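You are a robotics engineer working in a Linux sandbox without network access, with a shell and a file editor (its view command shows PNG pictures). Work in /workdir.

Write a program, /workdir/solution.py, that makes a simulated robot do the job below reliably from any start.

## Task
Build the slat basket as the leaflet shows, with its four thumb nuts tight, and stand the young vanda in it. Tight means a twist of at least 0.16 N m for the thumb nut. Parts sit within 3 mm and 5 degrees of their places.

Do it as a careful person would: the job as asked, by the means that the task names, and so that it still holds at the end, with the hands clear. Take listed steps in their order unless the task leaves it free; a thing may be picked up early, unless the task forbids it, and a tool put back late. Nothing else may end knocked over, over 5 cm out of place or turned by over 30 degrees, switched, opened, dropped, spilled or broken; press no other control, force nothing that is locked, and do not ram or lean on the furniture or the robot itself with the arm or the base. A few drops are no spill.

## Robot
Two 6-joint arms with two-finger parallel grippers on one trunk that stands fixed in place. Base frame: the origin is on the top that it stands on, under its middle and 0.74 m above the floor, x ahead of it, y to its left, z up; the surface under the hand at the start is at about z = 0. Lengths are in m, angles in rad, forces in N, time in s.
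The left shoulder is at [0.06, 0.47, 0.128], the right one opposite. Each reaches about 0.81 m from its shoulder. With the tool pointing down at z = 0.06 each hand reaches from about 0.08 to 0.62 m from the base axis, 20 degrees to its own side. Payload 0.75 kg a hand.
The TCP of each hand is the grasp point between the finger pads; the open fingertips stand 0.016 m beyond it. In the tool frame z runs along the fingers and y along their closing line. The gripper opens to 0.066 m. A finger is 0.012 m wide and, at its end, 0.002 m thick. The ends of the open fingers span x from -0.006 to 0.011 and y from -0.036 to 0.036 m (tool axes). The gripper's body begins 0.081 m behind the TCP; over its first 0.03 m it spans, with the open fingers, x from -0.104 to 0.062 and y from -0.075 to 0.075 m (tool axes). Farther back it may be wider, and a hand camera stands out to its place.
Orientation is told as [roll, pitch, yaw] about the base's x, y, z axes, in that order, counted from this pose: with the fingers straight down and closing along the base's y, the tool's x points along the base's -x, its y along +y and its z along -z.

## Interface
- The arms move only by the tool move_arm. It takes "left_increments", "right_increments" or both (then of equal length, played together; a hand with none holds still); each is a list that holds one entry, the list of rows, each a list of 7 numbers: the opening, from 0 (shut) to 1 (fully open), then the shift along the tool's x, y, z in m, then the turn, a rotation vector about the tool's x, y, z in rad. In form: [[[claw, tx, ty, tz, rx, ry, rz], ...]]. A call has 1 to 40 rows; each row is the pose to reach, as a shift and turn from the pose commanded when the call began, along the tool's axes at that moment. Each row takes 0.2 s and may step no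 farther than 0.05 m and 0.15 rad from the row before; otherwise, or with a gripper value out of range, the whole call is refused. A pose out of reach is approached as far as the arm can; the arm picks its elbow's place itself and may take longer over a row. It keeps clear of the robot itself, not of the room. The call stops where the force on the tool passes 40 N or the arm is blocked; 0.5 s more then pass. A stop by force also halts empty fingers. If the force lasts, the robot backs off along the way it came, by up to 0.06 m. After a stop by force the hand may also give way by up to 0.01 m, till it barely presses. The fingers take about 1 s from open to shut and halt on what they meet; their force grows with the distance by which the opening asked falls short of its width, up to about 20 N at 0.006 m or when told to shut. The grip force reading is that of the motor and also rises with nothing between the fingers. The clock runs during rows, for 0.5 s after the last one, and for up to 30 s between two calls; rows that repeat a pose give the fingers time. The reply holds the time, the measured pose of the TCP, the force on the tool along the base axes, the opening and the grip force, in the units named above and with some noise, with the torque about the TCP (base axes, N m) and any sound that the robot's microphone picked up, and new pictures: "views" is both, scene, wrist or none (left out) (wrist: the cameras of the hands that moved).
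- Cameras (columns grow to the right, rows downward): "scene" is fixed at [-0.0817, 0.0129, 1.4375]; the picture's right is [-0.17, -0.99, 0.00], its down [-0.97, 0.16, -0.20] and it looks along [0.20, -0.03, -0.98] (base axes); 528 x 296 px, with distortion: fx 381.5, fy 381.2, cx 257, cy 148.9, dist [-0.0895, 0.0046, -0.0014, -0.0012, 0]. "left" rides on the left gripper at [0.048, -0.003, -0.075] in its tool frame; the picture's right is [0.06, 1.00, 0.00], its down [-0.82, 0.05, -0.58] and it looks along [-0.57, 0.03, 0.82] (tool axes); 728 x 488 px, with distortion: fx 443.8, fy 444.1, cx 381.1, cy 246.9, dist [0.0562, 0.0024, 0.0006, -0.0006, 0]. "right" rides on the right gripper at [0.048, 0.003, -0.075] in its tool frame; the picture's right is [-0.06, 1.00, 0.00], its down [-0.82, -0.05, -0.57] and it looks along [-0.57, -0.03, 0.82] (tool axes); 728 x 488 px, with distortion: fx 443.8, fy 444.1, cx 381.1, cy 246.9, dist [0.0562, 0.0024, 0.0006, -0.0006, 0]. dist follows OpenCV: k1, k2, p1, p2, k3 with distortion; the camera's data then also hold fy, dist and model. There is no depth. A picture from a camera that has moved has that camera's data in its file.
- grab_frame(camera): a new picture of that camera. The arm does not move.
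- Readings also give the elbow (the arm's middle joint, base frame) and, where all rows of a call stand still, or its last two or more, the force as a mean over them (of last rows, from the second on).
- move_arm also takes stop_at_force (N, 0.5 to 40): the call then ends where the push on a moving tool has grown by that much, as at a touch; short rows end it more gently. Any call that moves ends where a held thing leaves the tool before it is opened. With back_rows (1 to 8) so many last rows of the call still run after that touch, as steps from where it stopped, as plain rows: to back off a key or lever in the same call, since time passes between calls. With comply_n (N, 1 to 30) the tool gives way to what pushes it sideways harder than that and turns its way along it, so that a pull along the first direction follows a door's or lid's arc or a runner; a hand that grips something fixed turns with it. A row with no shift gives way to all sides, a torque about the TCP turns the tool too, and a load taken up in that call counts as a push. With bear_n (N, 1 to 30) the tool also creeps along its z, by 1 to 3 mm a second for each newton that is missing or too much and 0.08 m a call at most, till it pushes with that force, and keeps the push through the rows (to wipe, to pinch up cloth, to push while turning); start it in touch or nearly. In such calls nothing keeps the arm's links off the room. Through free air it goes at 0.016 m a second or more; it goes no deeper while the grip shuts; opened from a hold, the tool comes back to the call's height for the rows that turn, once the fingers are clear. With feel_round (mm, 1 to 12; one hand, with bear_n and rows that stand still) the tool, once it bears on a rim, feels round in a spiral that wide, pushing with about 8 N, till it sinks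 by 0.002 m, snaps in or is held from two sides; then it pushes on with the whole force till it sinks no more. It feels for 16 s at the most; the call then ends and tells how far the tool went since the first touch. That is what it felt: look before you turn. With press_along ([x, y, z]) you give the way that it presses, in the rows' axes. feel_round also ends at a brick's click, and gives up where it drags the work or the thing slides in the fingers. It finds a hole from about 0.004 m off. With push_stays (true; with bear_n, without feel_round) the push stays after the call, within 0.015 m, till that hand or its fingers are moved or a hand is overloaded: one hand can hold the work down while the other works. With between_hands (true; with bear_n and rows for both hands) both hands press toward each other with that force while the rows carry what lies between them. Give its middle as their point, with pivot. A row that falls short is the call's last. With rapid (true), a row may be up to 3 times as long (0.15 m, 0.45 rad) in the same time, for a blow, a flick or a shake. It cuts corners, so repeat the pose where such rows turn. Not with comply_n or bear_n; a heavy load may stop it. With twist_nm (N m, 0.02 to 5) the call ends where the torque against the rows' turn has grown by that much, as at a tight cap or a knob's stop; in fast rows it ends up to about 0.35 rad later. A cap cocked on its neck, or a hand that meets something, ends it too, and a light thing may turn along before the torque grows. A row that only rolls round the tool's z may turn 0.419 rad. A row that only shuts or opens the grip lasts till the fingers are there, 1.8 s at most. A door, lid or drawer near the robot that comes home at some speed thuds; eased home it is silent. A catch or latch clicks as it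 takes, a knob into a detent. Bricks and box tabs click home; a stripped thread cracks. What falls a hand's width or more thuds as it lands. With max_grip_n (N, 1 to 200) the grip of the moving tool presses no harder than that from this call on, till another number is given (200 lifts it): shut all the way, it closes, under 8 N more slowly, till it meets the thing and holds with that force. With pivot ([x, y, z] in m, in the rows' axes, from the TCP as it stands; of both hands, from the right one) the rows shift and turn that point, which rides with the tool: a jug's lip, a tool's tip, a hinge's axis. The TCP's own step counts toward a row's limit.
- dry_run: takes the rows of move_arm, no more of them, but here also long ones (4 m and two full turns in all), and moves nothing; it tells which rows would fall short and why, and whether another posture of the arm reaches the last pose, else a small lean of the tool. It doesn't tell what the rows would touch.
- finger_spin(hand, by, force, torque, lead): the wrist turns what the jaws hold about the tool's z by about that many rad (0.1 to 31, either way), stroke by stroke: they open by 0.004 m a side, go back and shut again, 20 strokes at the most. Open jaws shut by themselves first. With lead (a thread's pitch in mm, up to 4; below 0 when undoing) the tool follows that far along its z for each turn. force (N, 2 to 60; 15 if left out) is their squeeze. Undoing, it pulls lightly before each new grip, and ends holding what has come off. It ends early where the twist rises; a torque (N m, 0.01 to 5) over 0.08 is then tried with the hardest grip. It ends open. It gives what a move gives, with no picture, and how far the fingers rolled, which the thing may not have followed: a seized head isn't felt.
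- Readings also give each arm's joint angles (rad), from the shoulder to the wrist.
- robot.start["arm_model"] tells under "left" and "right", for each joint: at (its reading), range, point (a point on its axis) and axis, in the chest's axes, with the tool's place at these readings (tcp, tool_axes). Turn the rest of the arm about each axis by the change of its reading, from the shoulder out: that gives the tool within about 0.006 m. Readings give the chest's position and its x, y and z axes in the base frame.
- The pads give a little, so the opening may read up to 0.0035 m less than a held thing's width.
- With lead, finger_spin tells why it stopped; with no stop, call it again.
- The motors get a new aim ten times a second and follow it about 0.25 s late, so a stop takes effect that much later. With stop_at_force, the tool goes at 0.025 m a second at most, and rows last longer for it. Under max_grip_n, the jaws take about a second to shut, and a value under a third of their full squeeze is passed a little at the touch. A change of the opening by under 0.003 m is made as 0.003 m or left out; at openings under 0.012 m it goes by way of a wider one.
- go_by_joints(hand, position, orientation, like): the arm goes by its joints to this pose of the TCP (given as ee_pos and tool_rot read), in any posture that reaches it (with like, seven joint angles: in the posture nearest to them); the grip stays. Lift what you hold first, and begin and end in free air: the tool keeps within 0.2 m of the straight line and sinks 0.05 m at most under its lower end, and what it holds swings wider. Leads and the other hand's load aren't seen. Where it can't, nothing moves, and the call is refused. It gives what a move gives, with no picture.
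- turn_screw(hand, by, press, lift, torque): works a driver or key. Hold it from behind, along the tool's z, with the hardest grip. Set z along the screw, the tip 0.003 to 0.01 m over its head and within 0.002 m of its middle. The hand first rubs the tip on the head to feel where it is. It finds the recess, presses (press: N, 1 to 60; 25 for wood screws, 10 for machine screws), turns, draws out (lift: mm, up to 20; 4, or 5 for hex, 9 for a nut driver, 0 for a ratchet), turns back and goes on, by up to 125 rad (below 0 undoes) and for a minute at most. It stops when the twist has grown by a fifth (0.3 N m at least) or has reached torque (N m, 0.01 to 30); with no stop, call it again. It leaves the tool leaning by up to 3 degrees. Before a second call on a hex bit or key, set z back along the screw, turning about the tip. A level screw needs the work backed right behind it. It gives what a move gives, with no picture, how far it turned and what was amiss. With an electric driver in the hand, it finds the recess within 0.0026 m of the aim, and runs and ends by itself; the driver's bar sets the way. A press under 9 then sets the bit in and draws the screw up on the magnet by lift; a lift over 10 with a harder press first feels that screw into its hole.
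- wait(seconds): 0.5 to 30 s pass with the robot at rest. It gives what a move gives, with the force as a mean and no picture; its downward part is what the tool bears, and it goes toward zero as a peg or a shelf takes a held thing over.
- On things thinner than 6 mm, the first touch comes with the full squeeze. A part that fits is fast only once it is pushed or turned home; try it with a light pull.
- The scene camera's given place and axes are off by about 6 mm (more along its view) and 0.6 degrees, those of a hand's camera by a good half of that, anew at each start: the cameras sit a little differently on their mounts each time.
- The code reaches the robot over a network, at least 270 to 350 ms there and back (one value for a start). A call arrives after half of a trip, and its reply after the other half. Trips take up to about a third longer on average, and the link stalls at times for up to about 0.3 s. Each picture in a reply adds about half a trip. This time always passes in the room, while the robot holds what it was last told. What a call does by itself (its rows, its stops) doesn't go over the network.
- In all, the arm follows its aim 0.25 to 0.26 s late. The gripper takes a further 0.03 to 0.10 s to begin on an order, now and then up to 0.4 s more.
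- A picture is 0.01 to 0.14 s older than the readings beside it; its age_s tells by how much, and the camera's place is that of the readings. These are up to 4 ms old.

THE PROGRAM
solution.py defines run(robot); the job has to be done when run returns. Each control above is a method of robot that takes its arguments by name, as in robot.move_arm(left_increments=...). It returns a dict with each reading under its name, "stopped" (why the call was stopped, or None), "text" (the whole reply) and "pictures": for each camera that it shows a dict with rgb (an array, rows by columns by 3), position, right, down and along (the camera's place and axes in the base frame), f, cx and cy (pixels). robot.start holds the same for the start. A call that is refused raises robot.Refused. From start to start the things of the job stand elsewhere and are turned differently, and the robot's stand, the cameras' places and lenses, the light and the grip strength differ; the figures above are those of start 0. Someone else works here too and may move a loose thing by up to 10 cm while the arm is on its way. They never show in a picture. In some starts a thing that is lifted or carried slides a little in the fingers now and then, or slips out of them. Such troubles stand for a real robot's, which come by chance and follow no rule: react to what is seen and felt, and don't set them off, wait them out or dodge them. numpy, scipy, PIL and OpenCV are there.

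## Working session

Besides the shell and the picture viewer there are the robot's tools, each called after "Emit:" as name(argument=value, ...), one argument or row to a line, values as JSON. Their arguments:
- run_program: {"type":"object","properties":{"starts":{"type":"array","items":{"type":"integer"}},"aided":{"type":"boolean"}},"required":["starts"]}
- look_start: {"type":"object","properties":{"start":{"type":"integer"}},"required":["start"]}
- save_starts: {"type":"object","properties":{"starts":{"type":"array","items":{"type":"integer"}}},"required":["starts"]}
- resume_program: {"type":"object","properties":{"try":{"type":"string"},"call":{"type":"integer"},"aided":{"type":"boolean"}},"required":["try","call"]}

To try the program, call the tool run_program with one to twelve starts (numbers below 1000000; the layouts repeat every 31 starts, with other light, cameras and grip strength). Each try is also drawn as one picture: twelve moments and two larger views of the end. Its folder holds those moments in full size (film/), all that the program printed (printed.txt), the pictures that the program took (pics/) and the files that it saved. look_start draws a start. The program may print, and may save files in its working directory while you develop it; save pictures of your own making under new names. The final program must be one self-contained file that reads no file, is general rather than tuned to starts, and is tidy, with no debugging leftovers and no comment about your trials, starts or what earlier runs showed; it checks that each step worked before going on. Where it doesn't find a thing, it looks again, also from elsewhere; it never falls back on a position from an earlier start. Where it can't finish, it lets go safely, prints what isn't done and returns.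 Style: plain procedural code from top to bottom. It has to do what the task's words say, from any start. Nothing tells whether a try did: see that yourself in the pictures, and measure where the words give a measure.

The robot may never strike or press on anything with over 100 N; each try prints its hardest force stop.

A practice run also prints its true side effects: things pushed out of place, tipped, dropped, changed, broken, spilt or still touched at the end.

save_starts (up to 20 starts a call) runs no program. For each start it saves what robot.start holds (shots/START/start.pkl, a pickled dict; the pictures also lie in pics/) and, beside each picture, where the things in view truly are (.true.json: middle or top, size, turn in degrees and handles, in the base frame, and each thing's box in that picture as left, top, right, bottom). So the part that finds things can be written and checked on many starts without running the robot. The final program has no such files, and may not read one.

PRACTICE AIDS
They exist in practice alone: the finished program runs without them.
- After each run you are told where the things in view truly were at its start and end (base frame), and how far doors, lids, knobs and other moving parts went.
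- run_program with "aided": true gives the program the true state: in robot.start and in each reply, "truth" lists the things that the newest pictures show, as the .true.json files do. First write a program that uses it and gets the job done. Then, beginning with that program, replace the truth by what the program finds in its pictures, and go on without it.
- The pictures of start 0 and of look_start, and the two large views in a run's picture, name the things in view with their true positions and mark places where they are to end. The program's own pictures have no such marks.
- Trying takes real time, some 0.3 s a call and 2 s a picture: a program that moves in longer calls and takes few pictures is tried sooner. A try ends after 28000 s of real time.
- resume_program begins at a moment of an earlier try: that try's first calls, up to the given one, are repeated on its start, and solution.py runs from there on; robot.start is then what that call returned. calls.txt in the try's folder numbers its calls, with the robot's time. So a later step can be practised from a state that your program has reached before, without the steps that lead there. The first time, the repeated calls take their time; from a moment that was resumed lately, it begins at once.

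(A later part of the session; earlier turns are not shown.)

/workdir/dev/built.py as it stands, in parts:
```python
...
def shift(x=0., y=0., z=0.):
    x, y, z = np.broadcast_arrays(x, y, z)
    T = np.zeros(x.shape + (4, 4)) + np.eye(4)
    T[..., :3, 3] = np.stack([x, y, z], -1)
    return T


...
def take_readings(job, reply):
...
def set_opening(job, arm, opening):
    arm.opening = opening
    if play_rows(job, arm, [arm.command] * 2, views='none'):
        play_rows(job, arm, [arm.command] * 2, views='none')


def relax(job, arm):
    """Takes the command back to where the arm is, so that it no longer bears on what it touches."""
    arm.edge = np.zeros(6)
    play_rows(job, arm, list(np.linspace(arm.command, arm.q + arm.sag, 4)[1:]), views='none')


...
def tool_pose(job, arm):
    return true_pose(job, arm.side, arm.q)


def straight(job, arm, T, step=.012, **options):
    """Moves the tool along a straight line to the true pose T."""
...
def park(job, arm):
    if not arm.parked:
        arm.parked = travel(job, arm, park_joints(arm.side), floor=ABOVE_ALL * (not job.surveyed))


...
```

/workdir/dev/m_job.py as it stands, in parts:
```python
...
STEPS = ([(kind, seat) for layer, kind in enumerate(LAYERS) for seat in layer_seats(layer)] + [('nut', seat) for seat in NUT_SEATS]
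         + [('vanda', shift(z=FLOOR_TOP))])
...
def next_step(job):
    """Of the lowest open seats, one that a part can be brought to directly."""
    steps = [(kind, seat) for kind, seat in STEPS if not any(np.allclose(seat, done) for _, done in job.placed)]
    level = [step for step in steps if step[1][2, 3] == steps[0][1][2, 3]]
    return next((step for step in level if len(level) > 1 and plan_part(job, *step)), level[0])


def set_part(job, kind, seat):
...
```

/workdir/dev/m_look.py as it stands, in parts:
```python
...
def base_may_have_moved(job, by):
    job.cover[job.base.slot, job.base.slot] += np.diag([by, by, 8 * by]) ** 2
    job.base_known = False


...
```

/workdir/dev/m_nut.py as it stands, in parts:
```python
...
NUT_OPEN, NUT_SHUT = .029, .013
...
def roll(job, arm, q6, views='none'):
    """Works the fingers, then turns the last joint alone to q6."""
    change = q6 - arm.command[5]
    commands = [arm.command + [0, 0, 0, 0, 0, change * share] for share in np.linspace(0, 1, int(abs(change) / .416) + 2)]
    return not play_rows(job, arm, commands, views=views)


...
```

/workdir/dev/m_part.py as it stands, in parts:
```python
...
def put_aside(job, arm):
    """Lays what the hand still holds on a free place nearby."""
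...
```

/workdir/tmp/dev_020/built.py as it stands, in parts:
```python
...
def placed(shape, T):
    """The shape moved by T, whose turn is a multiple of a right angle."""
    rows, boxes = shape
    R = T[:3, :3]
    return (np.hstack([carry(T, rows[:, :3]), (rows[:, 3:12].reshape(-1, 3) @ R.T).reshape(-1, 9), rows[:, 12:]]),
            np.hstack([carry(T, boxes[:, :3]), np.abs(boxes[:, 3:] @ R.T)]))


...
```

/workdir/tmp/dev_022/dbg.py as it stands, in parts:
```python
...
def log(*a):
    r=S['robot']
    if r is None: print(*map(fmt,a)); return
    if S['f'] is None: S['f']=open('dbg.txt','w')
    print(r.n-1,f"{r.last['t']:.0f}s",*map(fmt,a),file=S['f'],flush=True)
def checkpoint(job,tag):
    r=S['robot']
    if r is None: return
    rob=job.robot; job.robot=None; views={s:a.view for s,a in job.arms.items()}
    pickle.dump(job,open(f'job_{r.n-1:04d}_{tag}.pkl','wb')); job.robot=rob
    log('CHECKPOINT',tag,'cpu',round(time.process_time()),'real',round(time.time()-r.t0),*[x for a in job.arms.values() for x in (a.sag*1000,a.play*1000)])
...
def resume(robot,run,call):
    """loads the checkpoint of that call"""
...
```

```bash
cd /workdir && cat dev/m_look.py dev/m_rods.py
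```

```text
from m_find import *

# ---------------------------------------------------------------- looking about

KIT = {'pale': 8, 'dark': 4, 'strap': 2, 'nut': 4, 'vanda': 1}


def free_hand(job, arm):
    """Gets the other arm out of the way."""
    if not other_arm(job, arm).load:
        park(job, other_arm(job, arm))


def shown_points(job, arm, poses, points, farthest):
    cameras = poses @ camera_mount(arm.side, job.mean[ARM_SLOT[arm.side]])
    seen = carry(inverse(cameras), points)
    return in_sight(job.open_view[arm.side], project(arm.view, seen), 22) & (norm(seen) < farthest) & (seen[..., 2] > .05)


def look_at(job, arm, points, distance, weights=None, leans=(-.55, .1), unlike=(), least=.3, floor=0., haste=.05):
    """Takes a picture from where the open hand's camera shows most of the points; tells which those are."""
    weights, count = np.full(len(points), 1 / len(points)) if weights is None else weights, 900
    poses = hand_pose(0., 0., 0., job.dice.uniform(-np.pi, np.pi, count), job.dice.uniform(*leans, count), job.dice.uniform(-.25, .25, count))
    ray = pixel_rays(arm.view, arm.view.centre * job.dice.uniform([.9, .4], [1.1, 1.1], (count, 2)))
    aim = np.einsum('nij,nj->ni', poses[:, :3, :3], carry(MOUNT[arm.side], distance * ray / norm(ray)[:, None]))
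    near = weights * np.exp(-np.maximum(norm(points[:, :2] - SHOULDER[arm.side][:2]), .55) / .05)
    poses[:, :3, 3] = points[job.dice.choice(len(points), count, p=near / near.sum())] - aim
    q = joints_for(job, arm.side, poses)
    poses, q = poses[joint_room(q) > .1], q[joint_room(q) > .1]
    shown = shown_points(job, arm, poses, points, 1.4 * distance)
    alike = sum(np.exp(-norm(poses[:, :3, 0] - T[:3, 0]) ** 2) + np.exp(-norm((poses[:, :3, 3] - T[:3, 3]) / .12) ** 2) for T in unlike)
    score = shown @ weights - .4 * alike - haste * np.abs(q - arm.q) @ [2, 2, 2, 1, 1, 1]
    balls, solids = room_balls(job), hand_solids(FULL_OPEN)
    for k in np.argsort(-score):
        if shown[k] @ weights > least and clearance(job, arm.side, q[k], solids, balls, floor)[0] > TRAVEL_GAP:
            free_hand(job, arm)
            if travel(job, arm, q[k], True, floor, FULL_OPEN):
                return shown[k]
    return None


def meet_base(job):
    """Finds the base and the leaflet, and gauges both arms on the base."""
    scene = scene_view(job.robot.grab_frame(camera='scene')['pictures']['scene'])
    job.grey['scene'] = table_grey(job, [scene])
    job.base = add_thing(job, 'base', np.eye(4))
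    for guess in base_guesses(job, scene):
        put_thing(job, job.base, guess)
        job.room = shift(*guess[:2, 3])
        job.leaflet = find_leaflet(job, scene)
        job.leaflet_balls = leaflet_balls(job.room @ shift(*job.leaflet))
        log('leaflet', job.leaflet * 1000, 'base', guess[:2, 3] * 1000)  #D
        fits = [base_looks(job, arm) for arm in job.arms.values()]
        if all(fits):
            prior = job.cover.copy()
            for view, fit in 3 * (fits[0] + fits[1]):
                job.cover = prior.copy() if fit is fits[0][0][1] else job.cover
                learn(job, view, [(job.base, facing_like(job, view, job.base, fit))])
            job.room = shift(*job.mean[job.base.slot][:2])
            job.leaflet_balls = leaflet_balls(job.room @ shift(*job.leaflet))
            log('base', job.mean[job.base.slot] * 1000, *[np.degrees(job.mean[ARM_SLOT[s]][:6]) for s in SIDES])  #D
            return True
    return False


def base_looks(job, arm):
    poses, views, fits = [], [], []
    while len(fits) < 3 and len(poses) < len(fits) + 3:
        if look_at(job, arm, carry(pose_of(job, job.base), BASE[0][::9, :3]), .38, leans=(-.5, .3), unlike=poses, floor=ABOVE_ALL) is None:
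            break
        poses, views = poses + [tool_pose(job, arm)], views + [arm.view]
        learn_mount(job, arm.view)
        job.grey[arm.side] = table_grey(job, views)
        hide_fingers(job, arm.view)
        fit = find_base(job, arm.view)
        log('base look', arm.side, *(fit and (fit.count, fit.support) or ()))  #D
        fits += [(arm.view, fit)] * bool(fit)
    return fits


def missing(job):
    """The kinds of which fewer have been found than the job still needs."""
    return [kind for kind, count in KIT.items() if sum(thing.kind == kind for thing in job.things) + sum(sort == kind for sort, _ in job.placed) < count]


def survey(job, rounds=3):
    """Looks over the whole table, and again from elsewhere while something is missing."""
    cells, views = table_cells(job), []
    need = np.ones(len(cells))
    for again in range(rounds):
        for arm in sorted(job.arms.values(), key=lambda arm: arm.parked):
            own = norm(cells[:, :2] - SHOULDER[arm.side][:2]) < norm(cells[:, :2] - SHOULDER[other_arm(job, arm).side][:2]) + .05
            for _ in range(8):
                shown = look_at(job, arm, cells, .44, (need + 1e-6) * own / 100, least=.14, floor=ABOVE_ALL, haste=.012)
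                if shown is None:
                    break
                need[shown] *= .12
                views.append(arm.view)
                note_things(job, arm.view)
                if again and not missing(job):
                    return True
        for kind in missing(job):
            if kind == 'vanda':
                meet_vanda(job, views)
            elif job.surveyed and views:
                meet_stray(job, views, kind)
        log('survey', len(views), [(kind, [thing.seen for thing in job.things if thing.kind == kind]) for kind in KIT])  #D
        job.surveyed = True
        if not missing(job):
            return True
        need = np.sqrt(need)
    return False


def look_round(job, place, radius=.13):
    """Pictures of the table round a place, from several sides, till nothing is missing."""
    cells, arm, poses, views = table_cells(job), nearest_arm(job, place), [], []
    cells = cells[norm(cells[:, :2] - place) < radius]
    weights = np.exp(-(norm(cells[:, :2] - place) / radius) ** 2)
    while len(views) < 3 and len(cells) and missing(job):
        shown = look_at(job, arm, cells, .33, weights / weights.sum(), unlike=poses, least=.15, floor=ABOVE_ALL * ('vanda' in missing(job)))
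        if shown is None:
            break
        weights[shown] *= .4
        poses, views = poses + [tool_pose(job, arm)], views + [arm.view]
        note_things(job, arm.view)
    log('look round', place * 1000, len(views), missing(job))  #D
    return views


def nearest_arm(job, place):
    return min(job.arms.values(), key=lambda arm: norm(SHOULDER[arm.side][:2] - place[:2]))


def gauge_vanda(job, T, floor=0.):
    """The vanda's pose from three close pictures round T; None if it isn't there."""
    arm, poses, views = nearest_arm(job, T[:3, 3]), [], []
    while len(views) < 3 and look_at(job, arm, carry(T, BALLS['vanda'][:, :3]), .28, leans=(-.4, .5), unlike=poses, floor=floor, haste=.02) is not None:
        poses, views = poses + [tool_pose(job, arm)], views + [arm.view]
        if inside_basket(job, T):
            locate_basket(job, arm.view, [(VANDA_BOXES, inverse(camera_of(job, arm.view)) @ T)], .001)
    T, green = fit_vanda(job, views, T, .012)
    if green < .6 * len(views):
        T, green = max((T, green + .1 * len(views)), fit_vanda(job, views, T, .03, True), key=lambda fit: fit[1])
    log('gauge vanda', len(views), green, T[:3, 3] * 1000, np.degrees(yaw_of(T)), T[:3, 2] * 100)  #D
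    for k, view in enumerate(views):  #D
        picture(f'vanda{k}', spots_on(view, carry(inverse(camera_of(job, view)) @ T, VANDA)))  #D
    return T if len(views) > 1 and green > .5 * len(views) else None


def spots_on(view, points):  #D
    im = view.rgb.copy()  #D
    for p in project(view, points):  #D
        cv2.circle(im, (int(p[0] * 16), int(p[1] * 16)), 24, (0, 255, 255), -1, cv2.LINE_AA, 4)  #D
    return im  #D


def meet_vanda(job, views):
    """Enters the vanda, if these pictures show it."""
    T = find_vanda(job, views) if views else None
    T = None if T is None else gauge_vanda(job, T, ABOVE_ALL)
    if T is not None:
        job.things = [thing for thing in job.things if thing is job.base or thing.seen > 2 or norm((pose_of(job, thing) - T)[:2, 3]) > .07]
        add_thing(job, 'vanda', T, stray=True)


def locate_basket(job, view, screens=(), doubt=.004):
    """Fits the basket as built so far, searching about as far as doubt; tells how well the picture agrees, None if it shows too little."""
    T, _, _, spread = expected(job, *camera_motion(job, view), job.base)
    spread = 4 * spread + body_spread(doubt, doubt, .0003, .002, .002, 7 * doubt)
    fit = search_fit(view, basket_shape(job), T, spread, int(3000 * doubt), .9 if screens else .72, screens, .04)
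    log('basket fit', *(fit and (fit.count, fit.support, pose_twist(inverse(T) @ fit.T) * 1000) or ()))  #D
    if not fit or fit.count < 100:
        return None
    if fit.support > .62:
        picture('basket', overlay(view, fit))  #D
        learn(job, view, [(job.base, facing_like(job, view, job.base, fit))])
    return fit.support


def overlay(view, fit):  #D
    im, px = view.rgb.copy(), project(view, carry(fit.T, fit.points))  #D
    for p, m in zip(px, fit.matched):  #D
        cv2.circle(im, (int(p[0] * 16), int(p[1] * 16)), 20, (0, 255, 255) if m else (255, 0, 255), -1, cv2.LINE_AA, 4)  #D
    return im  #D


def base_may_have_moved(job, by):
    job.cover[job.base.slot, job.base.slot] += np.diag([by, by, 8 * by]) ** 2
    job.base_known = False


def check_basket(job, arm, focus=None, unlike=()):
    """Looks at the basket till it has been fitted."""
    poses = list(unlike)
    for doubt in (.004, .012, .03, .06):
        points = carry(pose_of(job, job.base), BASE[0][::12, :3] if focus is None else np.vstack([BASE[0][::24, :3], focus]))
        if look_at(job, arm, points, .27 + 2 * doubt, unlike=poses, leans=(-.55, .2), haste=.12) is None:
            break
        poses.append(tool_pose(job, arm))
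        job.base_known = (locate_basket(job, arm.view, doubt=doubt) or 0) > .62
        if job.base_known:
            return True
    return False
from m_part import *

# ---------------------------------------------------------------- threading a part onto the rods

def holes_of(kind):
    return HOLES[:1] * 0 if kind == 'nut' else HOLES


def shoulder_lever(job, arm):
    return norm((tool_pose(job, arm) @ arm.load.pose)[:2, 3] - SHOULDER[arm.side][:2])


def seat_joints(job, arm, seat, z):
    return joints_for(job, arm.side, shift(z=z - seat[2, 3]) @ pose_of(job, job.base) @ seat @ inverse(arm.load.pose))


def aim_errors(job, arm, seat, q):
    """How the holes miss the rods and how the part is tilted, once the shoulder alone has lowered it to their tips."""
    for _ in range(2):
        T = true_pose(job, arm.side, q) @ arm.load.pose
        q = q + [0, (T[2, 3] - ROD_TOP) / shoulder_lever(job, arm), 0, 0, 0, 0]
    T, holes = true_pose(job, arm.side, q) @ arm.load.pose, holes_of(arm.load.kind)
    return (carry(T, holes) - carry(pose_of(job, job.base) @ seat, holes))[:, :2].ravel(), T[:2, 2]


def aim(job, arm, seat, tolerance):
    """Trims the joints till the holes are over the rods, with the wrist alone where that tilts the part little."""
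    for _ in range(9):
        miss, tilt = aim_errors(job, arm, seat, arm.q)
        log('  aim', miss * 1000, np.degrees(tilt))  #D
        if norm(miss.reshape(-1, 2)).max() < tolerance and norm(tilt) < .03:
            return True
        slopes = [np.concatenate(aim_errors(job, arm, seat, arm.q + d)) - np.r_[miss, tilt] for d in np.eye(6) * 1e-4]
        scale = np.r_[np.full(len(miss), .0002), .012, .012]
        J, error = np.transpose(slopes) * 1e4 / scale[:, None], np.r_[miss, tilt] / scale
        for joints in ([3, 4, 5], [0, 2, 3, 4, 5]):
            change, A = np.zeros(6), J[:, joints]
            change[joints] = -np.linalg.solve(A.T @ A + np.eye(len(joints)) / .04 ** 2, A.T @ error)
            if norm(error + J @ change) < 2:
                break
        change[np.abs(change) < .0008] = 0
        lift = (tool_pose(job, arm) - true_pose(job, arm.side, arm.q + change))[2, 3]
        change[1] = -lift / shoulder_lever(job, arm) * (lift > .002)
        before = arm.q  #D
        if not nudge(job, arm, change):
            return False
        log('    change', change * 1000, 'got', (arm.q - before) * 1000)  #D
    return False


def load_height(job, arm):
    """The height of the held part's underside at its higher hole."""
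    return carry(tool_pose(job, arm) @ arm.load.pose, holes_of(arm.load.kind))[:, 2].max()


def basket_in_place(job, arm):
    """Measures the basket past the held part, in the hand's latest picture; false if it isn't there."""
    held = inverse(camera_mount(arm.side, job.mean[ARM_SLOT[arm.side]])) @ arm.load.pose
    support = locate_basket(job, arm.view, [(SHAPES[arm.load.kind][1] + [0, 0, 0, .003, .003, .003], held)], .005)
    return support is None or support > .45


def hover_over(job, arm, seat):
    """Brings the held part level over the rods and measures it and the basket there."""
    for _ in range(3):
        q = seat_joints(job, arm, seat, ROD_TOP)
        q[1] -= .014 / norm(forward(arm.side, q)[:2, 3] - SHOULDER[arm.side][:2])
        if joint_room(q) < 0 or not travel(job, arm, q, True) or not check_load(job, arm):
            return False
        if norm((tool_pose(job, arm) @ arm.load.pose)[:2, 2]) < .1:
            return basket_in_place(job, arm)
    return False


def sink_to(job, arm, z):
    """Lowers the held part by the shoulder alone, making up once or twice for what friction holds back."""
    for _ in range(3):
        gap = (tool_pose(job, arm) @ arm.load.pose)[2, 3] - z
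        if gap > .002:
            before = arm.q[1]  #D
            nudge(job, arm, np.array([0, min(gap, .06 if _ == 0 else .004) / shoulder_lever(job, arm), 0, 0, 0, 0]), int(gap / .004) + 1)
            log('  sink', gap * 1000, 'got', (arm.q[1] - before) * shoulder_lever(job, arm) * 1000, 'lead', (arm.command - arm.q) * 1000, arm.force)  #D
    take_picture(job, arm)


def engage(job, arm, seat, depth):
    """Lowers the held part that far over the rods' tips, and tries again if it stands on them or has missed them."""
    for _ in range(4):
        job.base_known = False
        if not hover_over(job, arm, seat):
            return False
        aim(job, arm, seat, .0006)
        sink_to(job, arm, ROD_TOP - depth)
        base_may_have_moved(job, .0007)
        held = check_load(job, arm) and basket_in_place(job, arm)
        held and log('engage', (load_height(job, arm) - ROD_TOP) * 1000, aim_errors(job, arm, seat, arm.q)[0] * 1000, arm.force)  #D
        if held and load_height(job, arm) < ROD_TOP - .003 and np.abs(aim_errors(job, arm, seat, arm.q)[0]).max() < .0045:
            return True
        straight(job, arm, shift(z=.025) @ tool_pose(job, arm))
        if not arm.load:
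            break
    return False


def thread_on(job, arm, seat, drop):
    """Lowers the held slat or strap down the rods to its seat and lets go."""
    if not engage(job, arm, seat, .009):
        return False
    for _ in range(2):
        z = (tool_pose(job, arm) @ arm.load.pose)[2, 3]
        if z > seat[2, 3] + drop + .002:
            follow(job, arm, [seat_joints(job, arm, seat, z) for z in np.linspace(z, seat[2, 3] + drop, 6)[1:]], .007, free=False)
    log('seated', (load_height(job, arm) - seat[2, 3] - drop) * 1000, (tool_pose(job, arm) @ arm.load.pose - pose_of(job, job.base) @ seat)[:2, 3] * 1000, arm.force)  #D
    let_go(job, arm, ROD_TOP + .025 - seat[2, 3] + .03 * (arm.load.kind == 'strap'))
    base_may_have_moved(job, .002)
    return True


def find_on_rods(job, arm, kind, seat):
    """The pose, in the base's frame, in which new pictures show the part on or over its seat; None if they don't."""
    poses, rise = [], ROD_TOP - seat[2, 3]
    spread = body_spread(.0005, .0005, .003, .003, .003, .003) if kind == 'nut' else body_spread(.001, .001, .002, .01, .02, .01)
    while len(poses) < 3 and check_basket(job, arm, carry(seat, SHAPES[kind][0][::2 if kind == 'nut' else 8, :3]), poses):
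        poses.append(tool_pose(job, arm))
        T = inverse(camera_of(job, arm.view)) @ pose_of(job, job.base)
        lifts = [(0, 0)] + [(a, b) for a in np.linspace(0, rise, 4) for b in np.linspace(0, rise, 4) if len(poses) > 1 and abs(a - b) < .06 * (kind != 'nut') + .001]
        starts = [T @ seat @ shift(z=(a + b) / 2) @ turn(1, np.arctan2(a - b, 2 * PITCH)) for a, b in lifts]
        fits = [fit_edges(arm.view, SHAPES[kind], start, spread, [(basket_shape(job)[1], T)], reach=10) for start in starts]
        fit = max(filter(None, fits), key=lambda fit: fit.support + .1 * (fit is fits[0]), default=None)
        log('verify', *(fit and (fit.count, fit.support, pose_twist(inverse(T @ seat) @ fit.T) * 1000) or ()), 'base', job.mean[job.base.slot] * 1000)  #D
        fit and picture('verify', overlay(arm.view, fit))  #D
        if fit and fit.support > .7 and (kind != 'strap' or looks_like(job, arm.view, fit.T, kind)) and (len(poses) > 1 or on_seat(kind, inverse(T) @ fit.T, seat)):
            return inverse(T) @ fit.T
    return None


def on_seat(kind, T, seat):
    return T is not None and (carry(T, holes_of(kind))[:, 2] - seat[2, 3]).max() < .0028


def set_bar(job, plan):
    """Threads the held slat or strap on; one that is left hanging on the rods is entered as a stray."""
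    kind = plan.arm.load.kind
    if not thread_on(job, plan.arm, plan.seat, plan.drop):
        return False
    T = find_on_rods(job, plan.arm, kind, plan.seat)
    if T is not None and not on_seat(kind, T, plan.seat):
        add_thing(job, kind, pose_of(job, job.base) @ T, stray=True)
    return on_seat(kind, T, plan.seat)
```

```bash
cd /workdir && cat dev/m_plan.py dev/m_shape.py dev/m_kin.py
```

```text
from m_est import *

# ---------------------------------------------------------------- keeping clear: the hand as solids, the room as balls

TRAVEL_GAP, ABOVE_ALL, ROOM_HALF_WIDTH, SHELF_DEPTH = .02, .215, .69, .36
LEAFLET_HALF_WIDTH, LEAFLET_TALL, LEAFLET_LEAN = .213, .32, .42


def frustum(z0, first, z1, second):
    """Outward planes and corners of the solid between two rectangles (x from, x to, y from, y to), z0 > z1."""
    planes = [[0, 0, 1, -z0], [0, 0, -1, z1]]
    for k in range(4):
        slope = (second[k] - first[k]) / (z1 - z0)
        planes.append(np.array([k < 2, k >= 2, -slope, slope * z0 - first[k]]) * (-1, 1)[k % 2] / np.hypot(1, slope))
    return np.array(planes), np.array([[r[i], r[j], z] for z, r in ((z0, first), (z1, second)) for i in (0, 1) for j in (2, 3)])


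def block(x0, x1, y0, y1, z0, z1):
    return frustum(z1, (x0, x1, y0, y1), z0, (x0, x1, y0, y1))


def moved_solid(solid, T):
    return solid[0] @ inverse(T), carry(T, solid[1])


HAND_BODY = [block(-.021, .024, -.078, .078, -.102, -.073), block(.042, .065, -.012, .012, -.095, -.072), block(.02, .045, -.008, .008, -.092, -.08),
             block(-.112, -.035, -.028, .028, -.145, -.096), block(-.038, .038, -.038, .038, -.235, -.09)]
FINGER = [frustum(.0165, (-.003, .01, 0, .003), -.045, (-.027, .031, .002, .029)), block(-.027, .031, .002, .029, -.074, -.045)]
SOLIDS = {'pale': [block(-.075, .075, -.008, .008, 0, SLAT_TALL)], 'nut': [block(-.011, .011, -.011, .011, 0, NUT_TALL)],
          'strap': [block(-.075, .075, -.008, .008, 0, STRAP_TALL), block(-.027, .027, -.002, .002, 0, .061)],
          'vanda': [block(-.027, .027, -.027, .027, 0, .05), block(-.083, .083, -.016, .016, .115, .2)]}
SOLIDS['dark'] = SOLIDS['pale']


def hand_solids(opening, load=None):
    fingers = [moved_solid(part, np.diag([1., sign, 1, 1]) @ shift(y=opening / 2)) for part in FINGER for sign in (-1, 1)]
    return HAND_BODY + fingers + ([moved_solid(part, load.pose) for part in SOLIDS[load.kind]] if load else [])


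def chain(a, b, radius, step=None):
    count = int(norm(np.subtract(b, a)) / (step or radius)) + 2
    return np.c_[np.linspace(a, b, count), np.full(count, radius)]


def moved_balls(balls, T):
    return np.c_[carry(T, balls[:, :3]), balls[:, 3]]


SLAT_BALLS = chain((-.067, 0, .0055), (.067, 0, .0055), .009)
BALLS = {'pale': SLAT_BALLS, 'dark': SLAT_BALLS, 'nut': np.array([[0, 0, .002, .0135]]),
         'strap': np.vstack([chain((-.068, 0, -.005), (.068, 0, -.005), .01)] + [chain(a, b, .0025, .007) for a, b in zip(HOOP, HOOP[1:])]),
         'vanda': np.vstack([[[0, 0, .022, .031]], chain((0, 0, .05), (0, 0, .15), .0075)]
                            + [chain((0, 0, .128), (side * x, 0, z), .012) for x, z in ((.045, .142), (.05, .168), (.032, .185), (.01, .19)) for side in (-1, 1)]
                            + [chain((side * .045, 0, .142), (side * .072, 0, .142), .012) for side in (-1, 1)]),
         'base': np.vstack([moved_balls(SLAT_BALLS, shift(y=y)) for y in (-PITCH, PITCH)]
                           + [moved_balls(SLAT_BALLS, flat_pose(x, 0, np.pi / 2, SLAT_TALL)) for x in (-.029, 0, .029)]
                           + [chain((x, y, .016), (x, y, ROD_TOP - .0025), .0025, .007) for x, y in CORNERS])}
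FIXTURES = np.vstack([[[0, 0, .02, .055], [-.005, 0, .07, .042]], chain((-.02, 0, .1), (-.05, 0, .7), .028)]
                     + [np.array([[0, 0, -.2, .232], [0, 0, .04, .066], [0, 0, .12, .06], [-.1, 0, 0, .06]]) + [*at[:2], 0, 0] for at in SHOULDER.values()])


def leaflet_balls(T):
    edge = LEAFLET_HALF_WIDTH - .018
    rows = [chain((0, -edge, up), (0, edge, up), .02, .022) for up in np.linspace(.005, LEAFLET_TALL - .015, 15)]
    foot = [chain((.03, y, -.01), (.16, y, -.01), .02) for y in (-edge, edge)]
    return moved_balls(np.vstack([moved_balls(np.vstack(rows), turn(1, LEAFLET_LEAN) @ shift(x=.018)), *foot]), T)


def true_frames(job, side, q):
    return arm_frames(side, q + joint_errors(side, q, job.mean[ARM_SLOT[side]]))


def arm_balls(job, arm):
    shoulder, elbow, wrist, tcp = true_frames(job, arm.side, arm.q)
    hand = [chain((0, 0, 0), (0, 0, -.06), .035), chain((0, -.045, -.105), (0, .045, -.105), .04), chain((.04, 0, -.095), (-.075, 0, -.125), .04), chain((0, 0, -.14), (0, 0, -.2), .055)]
    return np.vstack([chain(shoulder[:3, 3], elbow[:3, 3], .055), chain(elbow[:3, 3], wrist[:3, 3], .05), moved_balls(np.vstack(hand), tcp)])


def other_arm(job, arm):
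    return job.arms[SIDES[arm.side == 'left']]


def room_balls(job, skip=()):
    """Balls that fill everything standing on the table."""
    things = [thing for thing in job.things if not among(thing, skip)]
    balls = [FIXTURES, job.leaflet_balls] + [moved_balls(BALLS[thing.kind], pose_of(job, thing)) for thing in things]
    if among(job.base, things):
        balls += [moved_balls(BALLS[kind], pose_of(job, job.base) @ seat) for kind, seat in job.placed]
    return np.vstack(balls)


def gap_to_segment(a, b, balls):
    way, offset = (b - a)[:, None], balls[:, :3] - a[:, None]
    along = np.clip((offset * way).sum(-1) / (way * way).sum(-1), 0, 1)
    return (norm(offset - along[..., None] * way) - balls[:, 3]).min(1, initial=1.)


def clearance(job, side, q, solids, balls, floor=0.):
    """For each row of joints, the least distance of the hand's solids and the arm from the balls, the table and the walls."""
    shoulder, elbow, wrist, tcp = true_frames(job, side, np.atleast_2d(q))
    planes, corners = np.array([solid[0] for solid in solids], np.float32), carry(tcp, np.vstack([solid[1] for solid in solids]))
    low, high = corners.min((0, 1)) - .04, corners.max((0, 1)) + .04
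    near = balls[((balls[:, :3] + balls[:, 3:] > low) & (balls[:, :3] - balls[:, 3:] < high)).all(1)]
    local = carry(inverse(tcp), near[:, :3]).astype(np.float32)
    beyond = [np.maximum(*[local @ planes[:, j, :3].T + planes[:, j, 3] for j in (k, k + 1)]) for k in (0, 2, 4)]
    depth = np.sqrt(sum(np.maximum(b, 0) ** 2 for b in beyond)) + np.minimum(np.max(beyond, 0), 0)
    tall = balls[(balls[:, 2] + balls[:, 3] > .07) & (norm(balls[:, :2] - SHOULDER[side][:2]) > .01)]
    room = carry(inverse(job.room), corners)
    return np.min([(depth - near[:, 3:]).min((1, 2), initial=.04), corners[..., 2].min(1) - floor,
                   ROOM_HALF_WIDTH - np.abs(room[..., 1]).max(1), SHELF_DEPTH - room[..., 0].max(1),
                   gap_to_segment(shoulder[:, :3, 3], elbow[:, :3, 3], tall) - .06, gap_to_segment(elbow[:, :3, 3], wrist[:, :3, 3], tall) - .04], 0)


def dense_path(side, path, step=.012):
    rows = [path[:1]]
    for a, b in zip(path, path[1:]):
        rows.append(np.linspace(a, b, int(np.abs(b - a) @ [.45, .45, .3, .2, .2, .1] / step) + 2)[1:])
    return np.vstack(rows)


def keeps_clear(job, trip, path):
    """Whether a joint path keeps the travel gap, less only near the trip's ends."""
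    q = dense_path(trip.side, np.vstack(path))
    need = np.minimum(TRAVEL_GAP, (trip.gaps + .15 * norm(forward(trip.side, q)[:, None, :3, 3] - trip.tips)).min(1))
    return all((clearance(job, trip.side, q[k::4], trip.solids, trip.balls, trip.floor) >= need[k::4]).all() for k in range(min(4, len(q))))


def way_out(job, trip, q):
    """Joints from which the hand can come straight down, or in along its fingers, to q."""
    T = forward(trip.side, q)
    outs = solve_joints(trip.side, np.array([pose for d in (.11, .07, .04) for pose in (shift(z=d) @ T, T @ shift(z=-d))]))
    return next((out for out in [*outs, q - [0, .15, 0, 0, 0, 0]] if joint_room(out) > .03 and keeps_clear(job, trip, [q, out])), q)


def route(job, arm, goal, floor=0.):
    """Joint waypoints to the goal; None where there is no way."""
    ends = np.array([arm.q, goal])
    trip = Record(side=arm.side, solids=hand_solids(max(arm.opening, arm.width), arm.load), floor=floor, tips=forward(arm.side, ends)[:, :3, 3],
                  balls=np.vstack([room_balls(job), arm_balls(job, other_arm(job, arm))]))
    trip.gaps = clearance(job, arm.side, ends, trip.solids, trip.balls, floor) - .0015
    for count in (150, 500) if np.isfinite(goal).all() else ():
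        first, last = ends if count < 500 else [way_out(job, trip, q) for q in ends]
        lifts = job.dice.normal([0, -.3, 0, 0, 0, 0], [.15, .25, .3, .1, .1, .2], (count, 2, 6)) * np.linspace(.15, 1.4, count)[:, None, None]
        lifts[..., 4] -= lifts[..., 1] + lifts[..., 2]
        vias = first + np.sort(np.clip(job.dice.uniform(-.3, 1.3, (count, 2, 1)), 0, 1), 1) * (last - first) + lifts
        for via in [vias[0, :0]] + [via[k % 3 == 1:2 - (k % 3 == 2)] for k, via in enumerate(vias) if joint_room(via).min() > .03]:
            if keeps_clear(job, trip, [first, via, last]):
                return np.vstack([first, via, last, goal])
    return None


def blocked_sight(job, eye, points, skip=()):
    """Which points lie behind something tall."""
    balls = room_balls(job, skip)
    return gap_to_segment(np.broadcast_to(eye, points.shape), points, balls[balls[:, 2] + balls[:, 3] > .04]) < .004
from m_edge import *

# ---------------------------------------------------------------- the kit

PITCH = .06            # half the distance between two rods
SLAT_TALL, STRAP_TALL, NUT_TALL, ROD_TOP, FLOOR_TOP = .014, .0025, .012, .111, .028
HOOP = np.array([[-28, 0, 2.5], [-18.2, 0, 50], [-11.5, 0, 57.5], [11.5, 0, 57.5], [18.2, 0, 50], [28, 0, 2.5]]) / 1000
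CORNERS = np.array([[-1, -1], [-1, 1], [1, -1], [1, 1]]) * PITCH

SLAT = (joined([box_shape((0, 0, .0073), (.075, .008, .0067))]
               + [ring_shape((x, 0, z), r, 16) for x in (-PITCH, PITCH) for z, r in ((.0127, .003), (SLAT_TALL, .0043))])[0],
        np.array([[0, 0, .0066, .075, .008, .0062]]))
STRAP = joined([box_shape((0, 0, .0015), (.075, .008, .001))] + [ring_shape((x, 0, .0024), .0032, 16) for x in (-PITCH, PITCH)]
               + [rod_shape(HOOP[k], HOOP[k + 1], .0018) for k in (0, 2, 4)] + [(np.zeros((0, 13)), np.array([[0, 0, .056, .017, .0018, .003]]))])
NUT = (joined([ring_shape((0, 0, NUT_TALL), .0113, 48), ring_shape((0, 0, NUT_TALL), .0025, 16)])[0], np.array([[0, 0, .0058, .0085, .0085, .0058]]))
BASE = joined([box_shape((0, y, .0073), (.07475, .00787, .0065)) for y in (-PITCH, PITCH)]
              + [box_shape((x, 0, .021), (.00787, .07475, .0064)) for x in (-.029, 0, .029)]
              + [part for x, y in CORNERS for part in (rod_shape((x, y, .016), (x, y, .095), .00218), rod_shape((x, y, .097), (x, y, .11), .00236),
                                                       ring_shape((x, y, ROD_TOP), .00145, 8))])
LEAVES = np.array([[78, 5, 139, 108, 149], [-70, -9, 147, 115, 156], [62, -5, 154, 122, 159], [-54, 1, 163, 128, 168],     # tip, then the
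                   [45, 4, 168, 135, 170], [-36, 0, 181, 142, 180], [27, 2, 187, 148, 184], [-19, 1, 196, 152, 189]]) / 1000  # heights of foot and bend
STEM = np.linspace([0, 0, .06], [0, 0, .11], 20)
VANDA = np.vstack([STEM] + [(1 - t) ** 2 * np.array([0, 0, foot]) + 2 * t * (1 - t) * np.array([.4 * x, .4 * y, bend]) + t * t * np.array([x, y, z])
                            for x, y, z, foot, bend in LEAVES for t in np.linspace(.35, .95, 7)])
VANDA_BOXES = np.array([[0, 0, .025, .028, .028, .028], [0, 0, .09, .008, .008, .04], [0, 0, .16, .07, .016, .035]])
SHAPES = {'pale': SLAT, 'dark': SLAT, 'strap': STRAP, 'nut': NUT, 'base': BASE}

# ---------------------------------------------------------------- the hand as its camera sees it

MOUNT = {'left': twist_pose([.04784, -.00279, -.07441, -.4904, -.462, 1.4594]),
         'right': twist_pose([.04786, .00298, -.07361, -.4693, -.4985, 1.5744])}
FINGER_OUTLINE = {-1: np.array([[17.46, 22.26, -30], [8.65, -.03, 16.75], [-1.38, -.35, 15.81], [-18.28, 4.42, -30]]) / 1000,
                  1: np.array([[17.16, 23.29, -30], [8.41, .46, 17.13], [-1.47, 0, 15.84], [-18.48, 4.83, -30]]) / 1000}
KNUCKLE = np.array([[30.5, 3, -50], [30.5, 32, -50], [-25, 32, -50], [-25, 5, -50]]) / 1000


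def on_finger(points, sign, width):
    return (points + [0, width / 2, 0]) * [1, sign, 1]


def finger_shape(width):
    rows = []
    for sign, outline in FINGER_OUTLINE.items():
        points = on_finger(outline, sign, width)
        rows += [line_rows(a + .08 * (b - a), b - .08 * (b - a), step=.001) for a, b in zip(points, points[1:])]
    return np.vstack(rows), np.zeros((0, 6))


def finger_mask(view, mount, width):
    mask = np.zeros(view.masked.shape, np.uint8)
    for sign, outline in FINGER_OUTLINE.items():
        wedge = np.vstack([outline, outline[[0, 3]] + .4 * (outline[[0, 3]] - outline[[1, 2]])])
        for corners in (wedge, KNUCKLE):
            points = np.vstack([np.linspace(a, b, 8) for a, b in zip(corners, np.roll(corners, 1, 0))])
            pixels = project(view, carry(inverse(mount), on_finger(points, sign, width)))
            cv2.fillConvexPoly(mask, cv2.convexHull(pixels.round().astype(np.int32)), 1)
    return cv2.dilate(mask, np.ones((9, 9), np.uint8)) > 0
import cv2
import numpy as np
from types import SimpleNamespace as Record
from scipy.linalg import block_diag
from scipy.spatial.transform import Rotation
from dbg import log, checkpoint, picture  #D

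SIDES = ('left', 'right')
SHOULDER = {'left': np.array([.06, .47, .128]), 'right': np.array([.06, -.47, .128])}
UPPER_ARM, ELBOW_LEAD, FOREARM, HAND = np.hypot(.0596, .3), np.arctan2(.0596, .3), .3, .1997
JOINT_LOW = np.array([-2.9, -1.6, .22, -2.0, .3, -2.95])
JOINT_HIGH = np.array([2.9, 1.17, 3.0, 2.0, 2.11, 2.95])
DOWN = np.diag([-1., 1., -1., 1.])
FINGERTIP, FULL_OPEN = .016, .066


# ---------------------------------------------------------------- poses

def turn(axis, angle):
    """Homogeneous rotation about x (0), y (1) or z (2); angle may be an array."""
    angle = np.asarray(angle, float)
    i, j = (axis + 1) % 3, (axis + 2) % 3
    T = np.zeros(angle.shape + (4, 4))
    T[..., axis, axis] = T[..., 3, 3] = 1
    T[..., i, i] = T[..., j, j] = np.cos(angle)
    T[..., j, i] = np.sin(angle)
    T[..., i, j] = -np.sin(angle)
    return T


def shift(x=0., y=0., z=0.):
    x, y, z = np.broadcast_arrays(x, y, z)
    T = np.zeros(x.shape + (4, 4)) + np.eye(4)
    T[..., :3, 3] = np.stack([x, y, z], -1)
    return T


def flat_pose(x, y, yaw, z=0.):
    return shift(x, y, z) @ turn(2, yaw)


def twist_pose(v):
    T = shift(*v[:3])
    T[:3, :3] = cv2.Rodrigues(np.array(v[3:6], float))[0]
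    return T


def pose_twist(T):
    return np.r_[T[:3, 3], Rotation.from_matrix(T[:3, :3]).as_rotvec()]


def inverse(T):
    return np.linalg.inv(T)


def carry(T, points):
    return np.asarray(points) @ np.swapaxes(T[..., :3, :3], -1, -2) + T[..., None, :3, 3]


def yaw_of(T):
    return np.arctan2(T[..., 1, 0], T[..., 0, 0])


def both_ways(T):
    return T @ turn(2, [0, np.pi])


def wrap(angle, period=2 * np.pi):
    return (angle + period / 2) % period - period / 2


def norm(v):
    return np.linalg.norm(v, axis=-1)


# ---------------------------------------------------------------- arm geometry

def arm_frames(side, q):
    """Frames at the shoulder, the elbow, the wrist and the TCP."""
    q = np.asarray(q)
    shoulder = shift(*SHOULDER[side]) @ turn(2, q[..., 0]) @ turn(1, q[..., 1])
    elbow = shoulder @ shift(.0596, 0, .3) @ turn(1, q[..., 2])
    wrist = elbow @ shift(z=FOREARM) @ turn(2, q[..., 3]) @ turn(1, q[..., 4])
    return shoulder, elbow, wrist, wrist @ turn(2, q[..., 5]) @ shift(z=HAND)


def forward(side, q):
    return arm_frames(side, q)[3]


def solve_joints(side, T):
    """Elbow-up joint angles for TCP poses; nan where the arm is too short."""
    w = T[..., :3, 3] - HAND * T[..., :3, 2] - SHOULDER[side]
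    reach, q1 = norm(w), np.arctan2(w[..., 1], w[..., 0])
    cosine = (reach ** 2 - UPPER_ARM ** 2 - FOREARM ** 2) / (2 * UPPER_ARM * FOREARM)
    bend = np.where(np.abs(cosine) < 1, np.arccos(np.clip(cosine, -1, 1)), np.nan)
    upper = np.arctan2(norm(w[..., :2]), w[..., 2]) - np.arctan2(FOREARM * np.sin(bend), UPPER_ARM + FOREARM * np.cos(bend))
    R = turn(1, -upper - bend) @ turn(2, -q1) @ T
    return np.stack([q1, upper - ELBOW_LEAD, bend + ELBOW_LEAD, np.arctan2(R[..., 1, 2], R[..., 0, 2]),
                     np.arctan2(norm(R[..., :2, 2]), R[..., 2, 2]), np.arctan2(R[..., 2, 1], -R[..., 2, 0])], -1)


def joint_room(q):
    """How far the joints are from the limits that the program keeps; the elbow is kept bent."""
    low = JOINT_LOW + [0, 0, ELBOW_LEAD, 0, 0, 0]
    return np.nan_to_num(np.minimum(q - low, JOINT_HIGH - q).min(-1), nan=-1.)


def read_pose(reply, side):
    T = shift(*reply[side + '_ee_pos'])
    T[:3, :3] = Rotation.from_euler('xyz', reply[side + '_tool_rot']).as_matrix()
    return T @ DOWN


def hand_pose(x, y, z, yaw, lean=0., sway=0.):
    """Fingers down, the camera looking towards yaw; lean tips the fingers that way."""
    return flat_pose(x, y, yaw, z) @ turn(1, -np.asarray(lean)) @ turn(0, sway) @ DOWN
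```

```bash
cd /workdir && cat > dev/lab.py <<'EOF'
from m_job import *
import dbg,exp,m_nut,m_move
def truth(job):
    T=job.robot.last.get('truth') or []
    T=T if isinstance(T,list) else T.get('things',[])
    return [(t['name'][:6],np.array(t['centre'])*1000,t['yaw'],t['tilt']) for t in T if ('nut' in t['name'] or 'strap' in t['name'] or 'vanda' in t['name']) and t['centre'][2]>.06]
def run(robot):
    job=dbg.resume(robot,'020_start0',389); take_readings(job,job.robot.start)
    for t in job.things:
        if t.kind=='vanda': t.stray=True
    arm=job.arms['left']; middle=arm.q[5]-.88; holder=job.arms['right']
    arm.opening=NUT_OPEN; roll(job,arm,middle)
    relax(job,holder); straight(job,holder,shift(z=.04)@tool_pose(job,holder),.008,free=False)
    set_opening(job,arm,NUT_OPEN); straight(job,arm,shift(z=.03)@tool_pose(job,arm)); base_may_have_moved(job,.003)
    job.placed.append(STEPS[14])
    checkpoint(job,'a')
    ok=set_part(job,*next_step(job)); log('NUT2',ok,truth(job))
    checkpoint(job,'b')
    ok=set_part(job,*STEPS[-1]); log('VANDA done',ok,truth(job))
    checkpoint(job,'c')
    for arm in job.arms.values(): put_aside(job,arm); park(job,arm)
EOF
cat dev/rec.py
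```

```text
import pickle,time,os,re
class Rec:
    """records all calls and replies"""
    def __init__(s,robot):
        s._r=robot; s.start=robot.start; s.Refused=robot.Refused; s.f=open('log.pkl','wb'); s.n=0; s.put('start',{},robot.start); s.t0=time.time(); s.last=robot.start
    def put(s,name,kw,r): pickle.dump((name,kw,r),s.f); s.f.flush(); s.n+=1
    def __getattr__(s,name):
        def call(**kw):
            r=getattr(s._r,name)(**kw); s.put(name,kw,r); s.last=r if 't' in r else s.last
            for k in r:
                if not re.match('left|right|chest|stop|text|pictures|t$|taken|truth',k):
                    import dbg; dbg.log('EXTRA',k,r[k])
            return r
        return call
def load(run):
    L=[]
    with open(os.path.join('/workdir/runs',run,'log.pkl'),'rb') as f:
        while True:
            try: L.append(pickle.load(f))
            except (EOFError,pickle.UnpicklingError): return L
```

Emit:
resume_program(
  try="020_start0",
  call=389,
  aided=true,
)

```text
start 0: the program ran to its end; ended at 1575 s after 169 calls; force stops 0; side effects: none; picture: runs/023_start0/film.png
truly, at the start (base frame, m): dark slat middle [0.456, -0.209, 0.007], turned -1.0 degrees; dark slat middle [0.429, -0.162, 0.007], turned -1.0 degrees; pale slat middle [0.45, 0.315, 0.007], turned 154.0 degrees; pale slat middle [0.275, 0.216, 0.007], turned 0.0 degrees; pale slat middle [0.337, -0.1, 0.007], turned -16.0 degrees; pale slat middle [0.263, -0.154, 0.007], turned -1.0 degrees; dark slat middle [0.447, 0.196, 0.007], turned -7.0 degrees; dark slat middle [0.221, 0.398, 0.007], turned -175.0 degrees; pale slat middle [0.107, 0.175, 0.007], turned 157.0 degrees; pale slat middle [0.23, -0.295, 0.007], turned 178.0 degrees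; pale slat middle [0.214, -0.197, 0.007], turned -3.0 degrees; pale slat middle [0.24, 0.256, 0.007], turned 1.0 degrees; hanger strap middle [0.288, 0.316, 0.03], turned -8.0 degrees; hanger strap middle [0.262, -0.249, 0.03], turned 175.0 degrees; young vanda middle [0.295, -0.412, 0.1], turned -68.0 degrees; thumb nut middle [0.375, 0.144, 0.006], turned -80.0 degrees
truly, at the end (base frame, m): dark slat middle [0.347, -0.038, 0.063], turned 1.0 degrees; dark slat middle [0.286, 0.021, 0.021], turned -89.0 degrees; pale slat middle [0.405, 0.023, 0.077], turned 91.0 degrees; pale slat middle [0.406, 0.023, 0.049], turned 91.0 degrees; pale slat middle [0.286, 0.021, 0.077], turned -89.0 degrees; pale slat middle [0.286, 0.02, 0.049], turned -89.0 degrees; dark slat middle [0.406, 0.022, 0.021], turned -89.0 degrees; dark slat middle [0.345, 0.082, 0.063], turned -179.0 degrees; pale slat middle [0.345, 0.081, 0.091], turned -179.0 degrees; pale slat middle [0.347, -0.038, 0.091], turned -179.0 degrees; pale slat middle [0.347, -0.039, 0.035], turned 1.0 degrees; pale slat middle [0.345, 0.081, 0.035], turned 1.0 degrees; hanger strap middle [0.346, 0.082, 0.128], turned 1.0 degrees; hanger strap middle [0.347, -0.039, 0.128], turned 1.0 degrees; young vanda middle [0.352, 0.035, 0.127], turned -2.0 degrees; thumb nut middle [0.375, 0.144, 0.006], turned -80.0 degrees
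```

```bash
cd /workdir && cut -c1-260 runs/023_start0/dbg.txt; cat runs/023_start0/printed.txt
```

```text
394 926s CHECKPOINT a cpu 1 real 24 [ -2.7 -19.5 -15.    0.6   5.6  -0.5] [ 2.1 11.4  9.3  3.9  5.3  2.3] [  0.3 -21.8 -10.1  -0.6   3.5   6.9] [4.4 7.4 9.3 4.7 7.8 2.2]
396 937s basket fit 1205 0.74 [ 0.2 -2.7 -0.8 -5.3  0.1  4.4]
396 937s move None
396 937s NUT2 False [('hanger', array([346.,  82., 128.]), 1.0, 0), ('hanger', array([347., -39., 128.]), 1.0, 0), ('young ', array([ 295., -412.,  100.]), -68.0, 0)]
396 937s CHECKPOINT b cpu 1 real 34 [ -1.2 -20.1 -12.3  -0.3  -0.8  -1.8] [ 1.7 11.3 10.   4.1  3.8  2.6] [ -3.3 -21.8 -11.5   0.9   3.8   3.3] [5.  7.5 8.9 5.1 7.9 2. ]
400 956s gauge vanda 3 2.09 [ 292.7 -408.9    0. ] -66.45 [  0.   0. 100.]
400 956s PLAN vanda 15 right 19 0.95 grip [  0.    1.8 100.9] axis [  0.   43.5 -90. ] drop 0.00
401 964s vanda check [(np.float64(19.937070608139038), np.int64(20)), (np.float64(-9.053081495687366), np.int64(44))]
401 964s take right vanda 19 True [ 0. -0.  0.]
404 970s lowered [1.1 0.8 0.1]
405 972s gripped 0.00
411 998s look round [ 295.1 -406.6] 3 ['vanda']
414 1011s gauge vanda 3 2.31 [ 312.9 -396.2    0. ] -70.00 [  0.   0. 100.]
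414 1011s PLAN vanda 15 right 22 1.06 grip [  0.    1.8 100.9] axis [  0.   43.5 -90. ] drop 0.00
415 1017s vanda check [(np.float64(19.99998641014099), np.int64(20)), (np.float64(4.965343665331602), np.int64(43))]
415 1017s take right vanda 22 True [0. 0. 0.]
418 1023s lowered [ 1.  -0.1  0.1]
419 1025s gripped 0.00
424 1046s look round [ 314.8 -396.3] 3 ['vanda']
428 1066s gauge vanda 3 2.47 [ 331.2 -390.     0. ] -72.26 [  0.   0. 100.]
428 1066s PLAN vanda 15 right 23 1.15 grip [  0.    1.8 100.9] axis [  0.   43.5 -90. ] drop 0.00
429 1072s vanda check [(np.float64(19.99999988079071), np.int64(20)), (np.float64(-14.819648421369493), np.int64(44))]
429 1072s take right vanda 23 True [ 0.  0. -0.]
432 1078s lowered [1.3 0.2 0.5]
433 1079s gripped 0.00
439 1106s look round [ 334.1 -389.5] 3 ['vanda']
442 1121s gauge vanda 3 2.48 [ 350.5 -385.1    0. ] -74.18 [  0.   0. 100.]
442 1121s PLAN vanda 15 right 24 1.18 grip [  0.6   1.7 125.9] axis [ 13.4  41.4 -90. ] drop 0.00
443 1128s vanda check [(np.float64(14.0), np.int64(14)), (np.float64(26.060357116162777), np.int64(53))]
443 1128s take right vanda 24 True [-0. -0. -0.]
446 1134s lowered [ 0.3 -1.   0.4]
447 1136s STOPPED stopped in row 2 (right hand): the held thing left the tool; the commanded pose is now the measured one M [  8. -28.   8.] lead [  2.5 -14.   -3.    0.7   9.5   3.2] []
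449 1138s gripped 0.00
454 1158s look round [ 350.8 -385.4] 3 ['vanda']
457 1172s gauge vanda 3 2.56 [ 368.1 -377.2    0. ] -90.11 [  0.   0. 100.]
457 1172s PLAN vanda 15 right 25 1.05 grip [  0.    1.8 100.9] axis [  0.   43.5 -90. ] drop 0.00
458 1177s vanda check [(np.float64(19.999999940395355), np.int64(20)), (np.float64(-14.280626825988293), np.int64(45))]
458 1177s take right vanda 25 True [ 0. -0.  0.]
461 1183s lowered [-0.4 -0.2  1.4]
462 1185s gripped 0.00
467 1202s look round [ 369.6 -377.8] 3 ['vanda']
470 1218s gauge vanda 3 2.51 [ 388.6 -377.     0. ] -91.14 [  0.   0. 100.]
470 1218s PLAN vanda 15 right 26 1.06 grip [  0.    1.8 100.9] axis [  0.   43.5 -90. ] drop 0.00
471 1222s vanda check [(np.float64(20.0), np.int64(20)), (np.float64(-5.096498664468527), np.int64(44))]
471 1222s take right vanda 26 True [ 0. -0.  0.]
474 1228s lowered [ 0.5 -0.5 -0.4]
475 1230s gripped 0.00
480 1249s look round [ 390.7 -376.6] 3 ['vanda']
483 1265s gauge vanda 3 1.86 [ 408.9 -377.2    0. ] -94.00 [  0.   0. 100.]
483 1265s PLAN vanda 15 right 27 1.01 grip [  0.    1.8 100.9] axis [  0.   43.5 -90. ] drop 0.00
484 1270s vanda check [(np.float64(20.0), np.int64(20)), (np.float64(-5.507292928174138), np.int64(44))]
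484 1270s take right vanda 27 True [0. 0. 0.]
487 1276s lowered [ 0.8 -0.1 -0.6]
488 1278s gripped 0.00
493 1298s look round [ 410.4 -378. ] 3 ['vanda']
496 1313s gauge vanda 3 2.39 [ 427.8 -380.2    0. ] -96.30 [  0.   0. 100.]
496 1313s PLAN vanda 15 right 28 0.96 grip [  0.    1.8 100.9] axis [  0.   43.5 -90. ] drop 0.00
497 1320s vanda check [(np.float64(19.999999940395355), np.int64(20)), (np.float64(-11.238927121739835), np.int64(45))]
497 1320s take right vanda 28 True [0. 0. 0.]
500 1326s lowered [ 0.5  0.4 -0.7]
501 1328s gripped 0.00
507 1352s look round [ 429.5 -379.5] 3 ['vanda']
510 1367s gauge vanda 3 2.14 [ 448.8 -381.6    0. ] -97.99 [  0.   0. 100.]
510 1367s PLAN vanda 15 right 29 0.95 grip [ 0.   1.8 99.1] axis [ -0.  -43.5 -90. ] drop 0.00
511 1375s vanda check [(np.float64(10.20993971824646), np.int64(20)), (np.float64(36.940299674868584), np.int64(42))]
511 1375s take right vanda 29 True [ 0.  0. -0.]
514 1381s lowered [ 0.  -0.4 -0.7]
515 1383s gripped 12.80
522 1405s lowered [ 1.6  0.9 -0.7]
526 1418s basket fit 801 0.75 [ 0.1 -0.1 -0.4 -2.8  7.7 -0.1]
527 1423s basket fit 776 0.72 [-1.3  0.5  1.3  5.2  5.5  6.9]
529 1433s basket fit 820 0.77 [-0.5  0.1 -1.1  1.5 -3.3 -0. ]
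529 1433s gauge vanda 3 2.05 [346.7  34.9  28. ] -1.66 [  0.   0. 100.]
529 1433s VANDA [ -1.2 -13.3] -2.49
531 1445s vanda check [(np.float64(-19.05695903301239), np.int64(20)), (np.float64(17.354415476322174), np.int64(18))]
531 1445s take right vanda 30 False [0. 0. 0.]
535 1468s look round [346.7  34.9] 3 ['vanda']
535 1468s gauge vanda 0 0.00 [434.1  89.   31.6] -74.85 [ 97.7 -15.9 -13.9]
547 1528s survey 10 [('pale', []), ('dark', []), ('strap', []), ('nut', [4, 8, 6]), ('vanda', [])]
552 1548s survey 14 [('pale', []), ('dark', []), ('strap', []), ('nut', [5, 8, 7]), ('vanda', [])]
557 1569s survey 18 [('pale', []), ('dark', []), ('strap', []), ('nut', [5, 9, 8]), ('vanda', [])]
557 1569s move None
557 1569s VANDA done False [('hanger', array([346.,  82., 128.]), 1.0, 0), ('hanger', array([347., -39., 128.]), 1.0, 0), ('young ', array([352.,  35., 127.]), -2.0, 0), ('thumb ', array([405.,  82., 106.]), -22.0, 0)]
557 1569s CHECKPOINT c cpu 31 real 675 [ -6.2  -7.3 -15.2   2.    5.7  -2.1] [2.  7.3 8.  2.4 4.6 3.1] [ -3.3 -11.9  -4.8   5.1  -4.   -2.6] [2.6 7.6 7.4 2.3 3.7 2.6]
```

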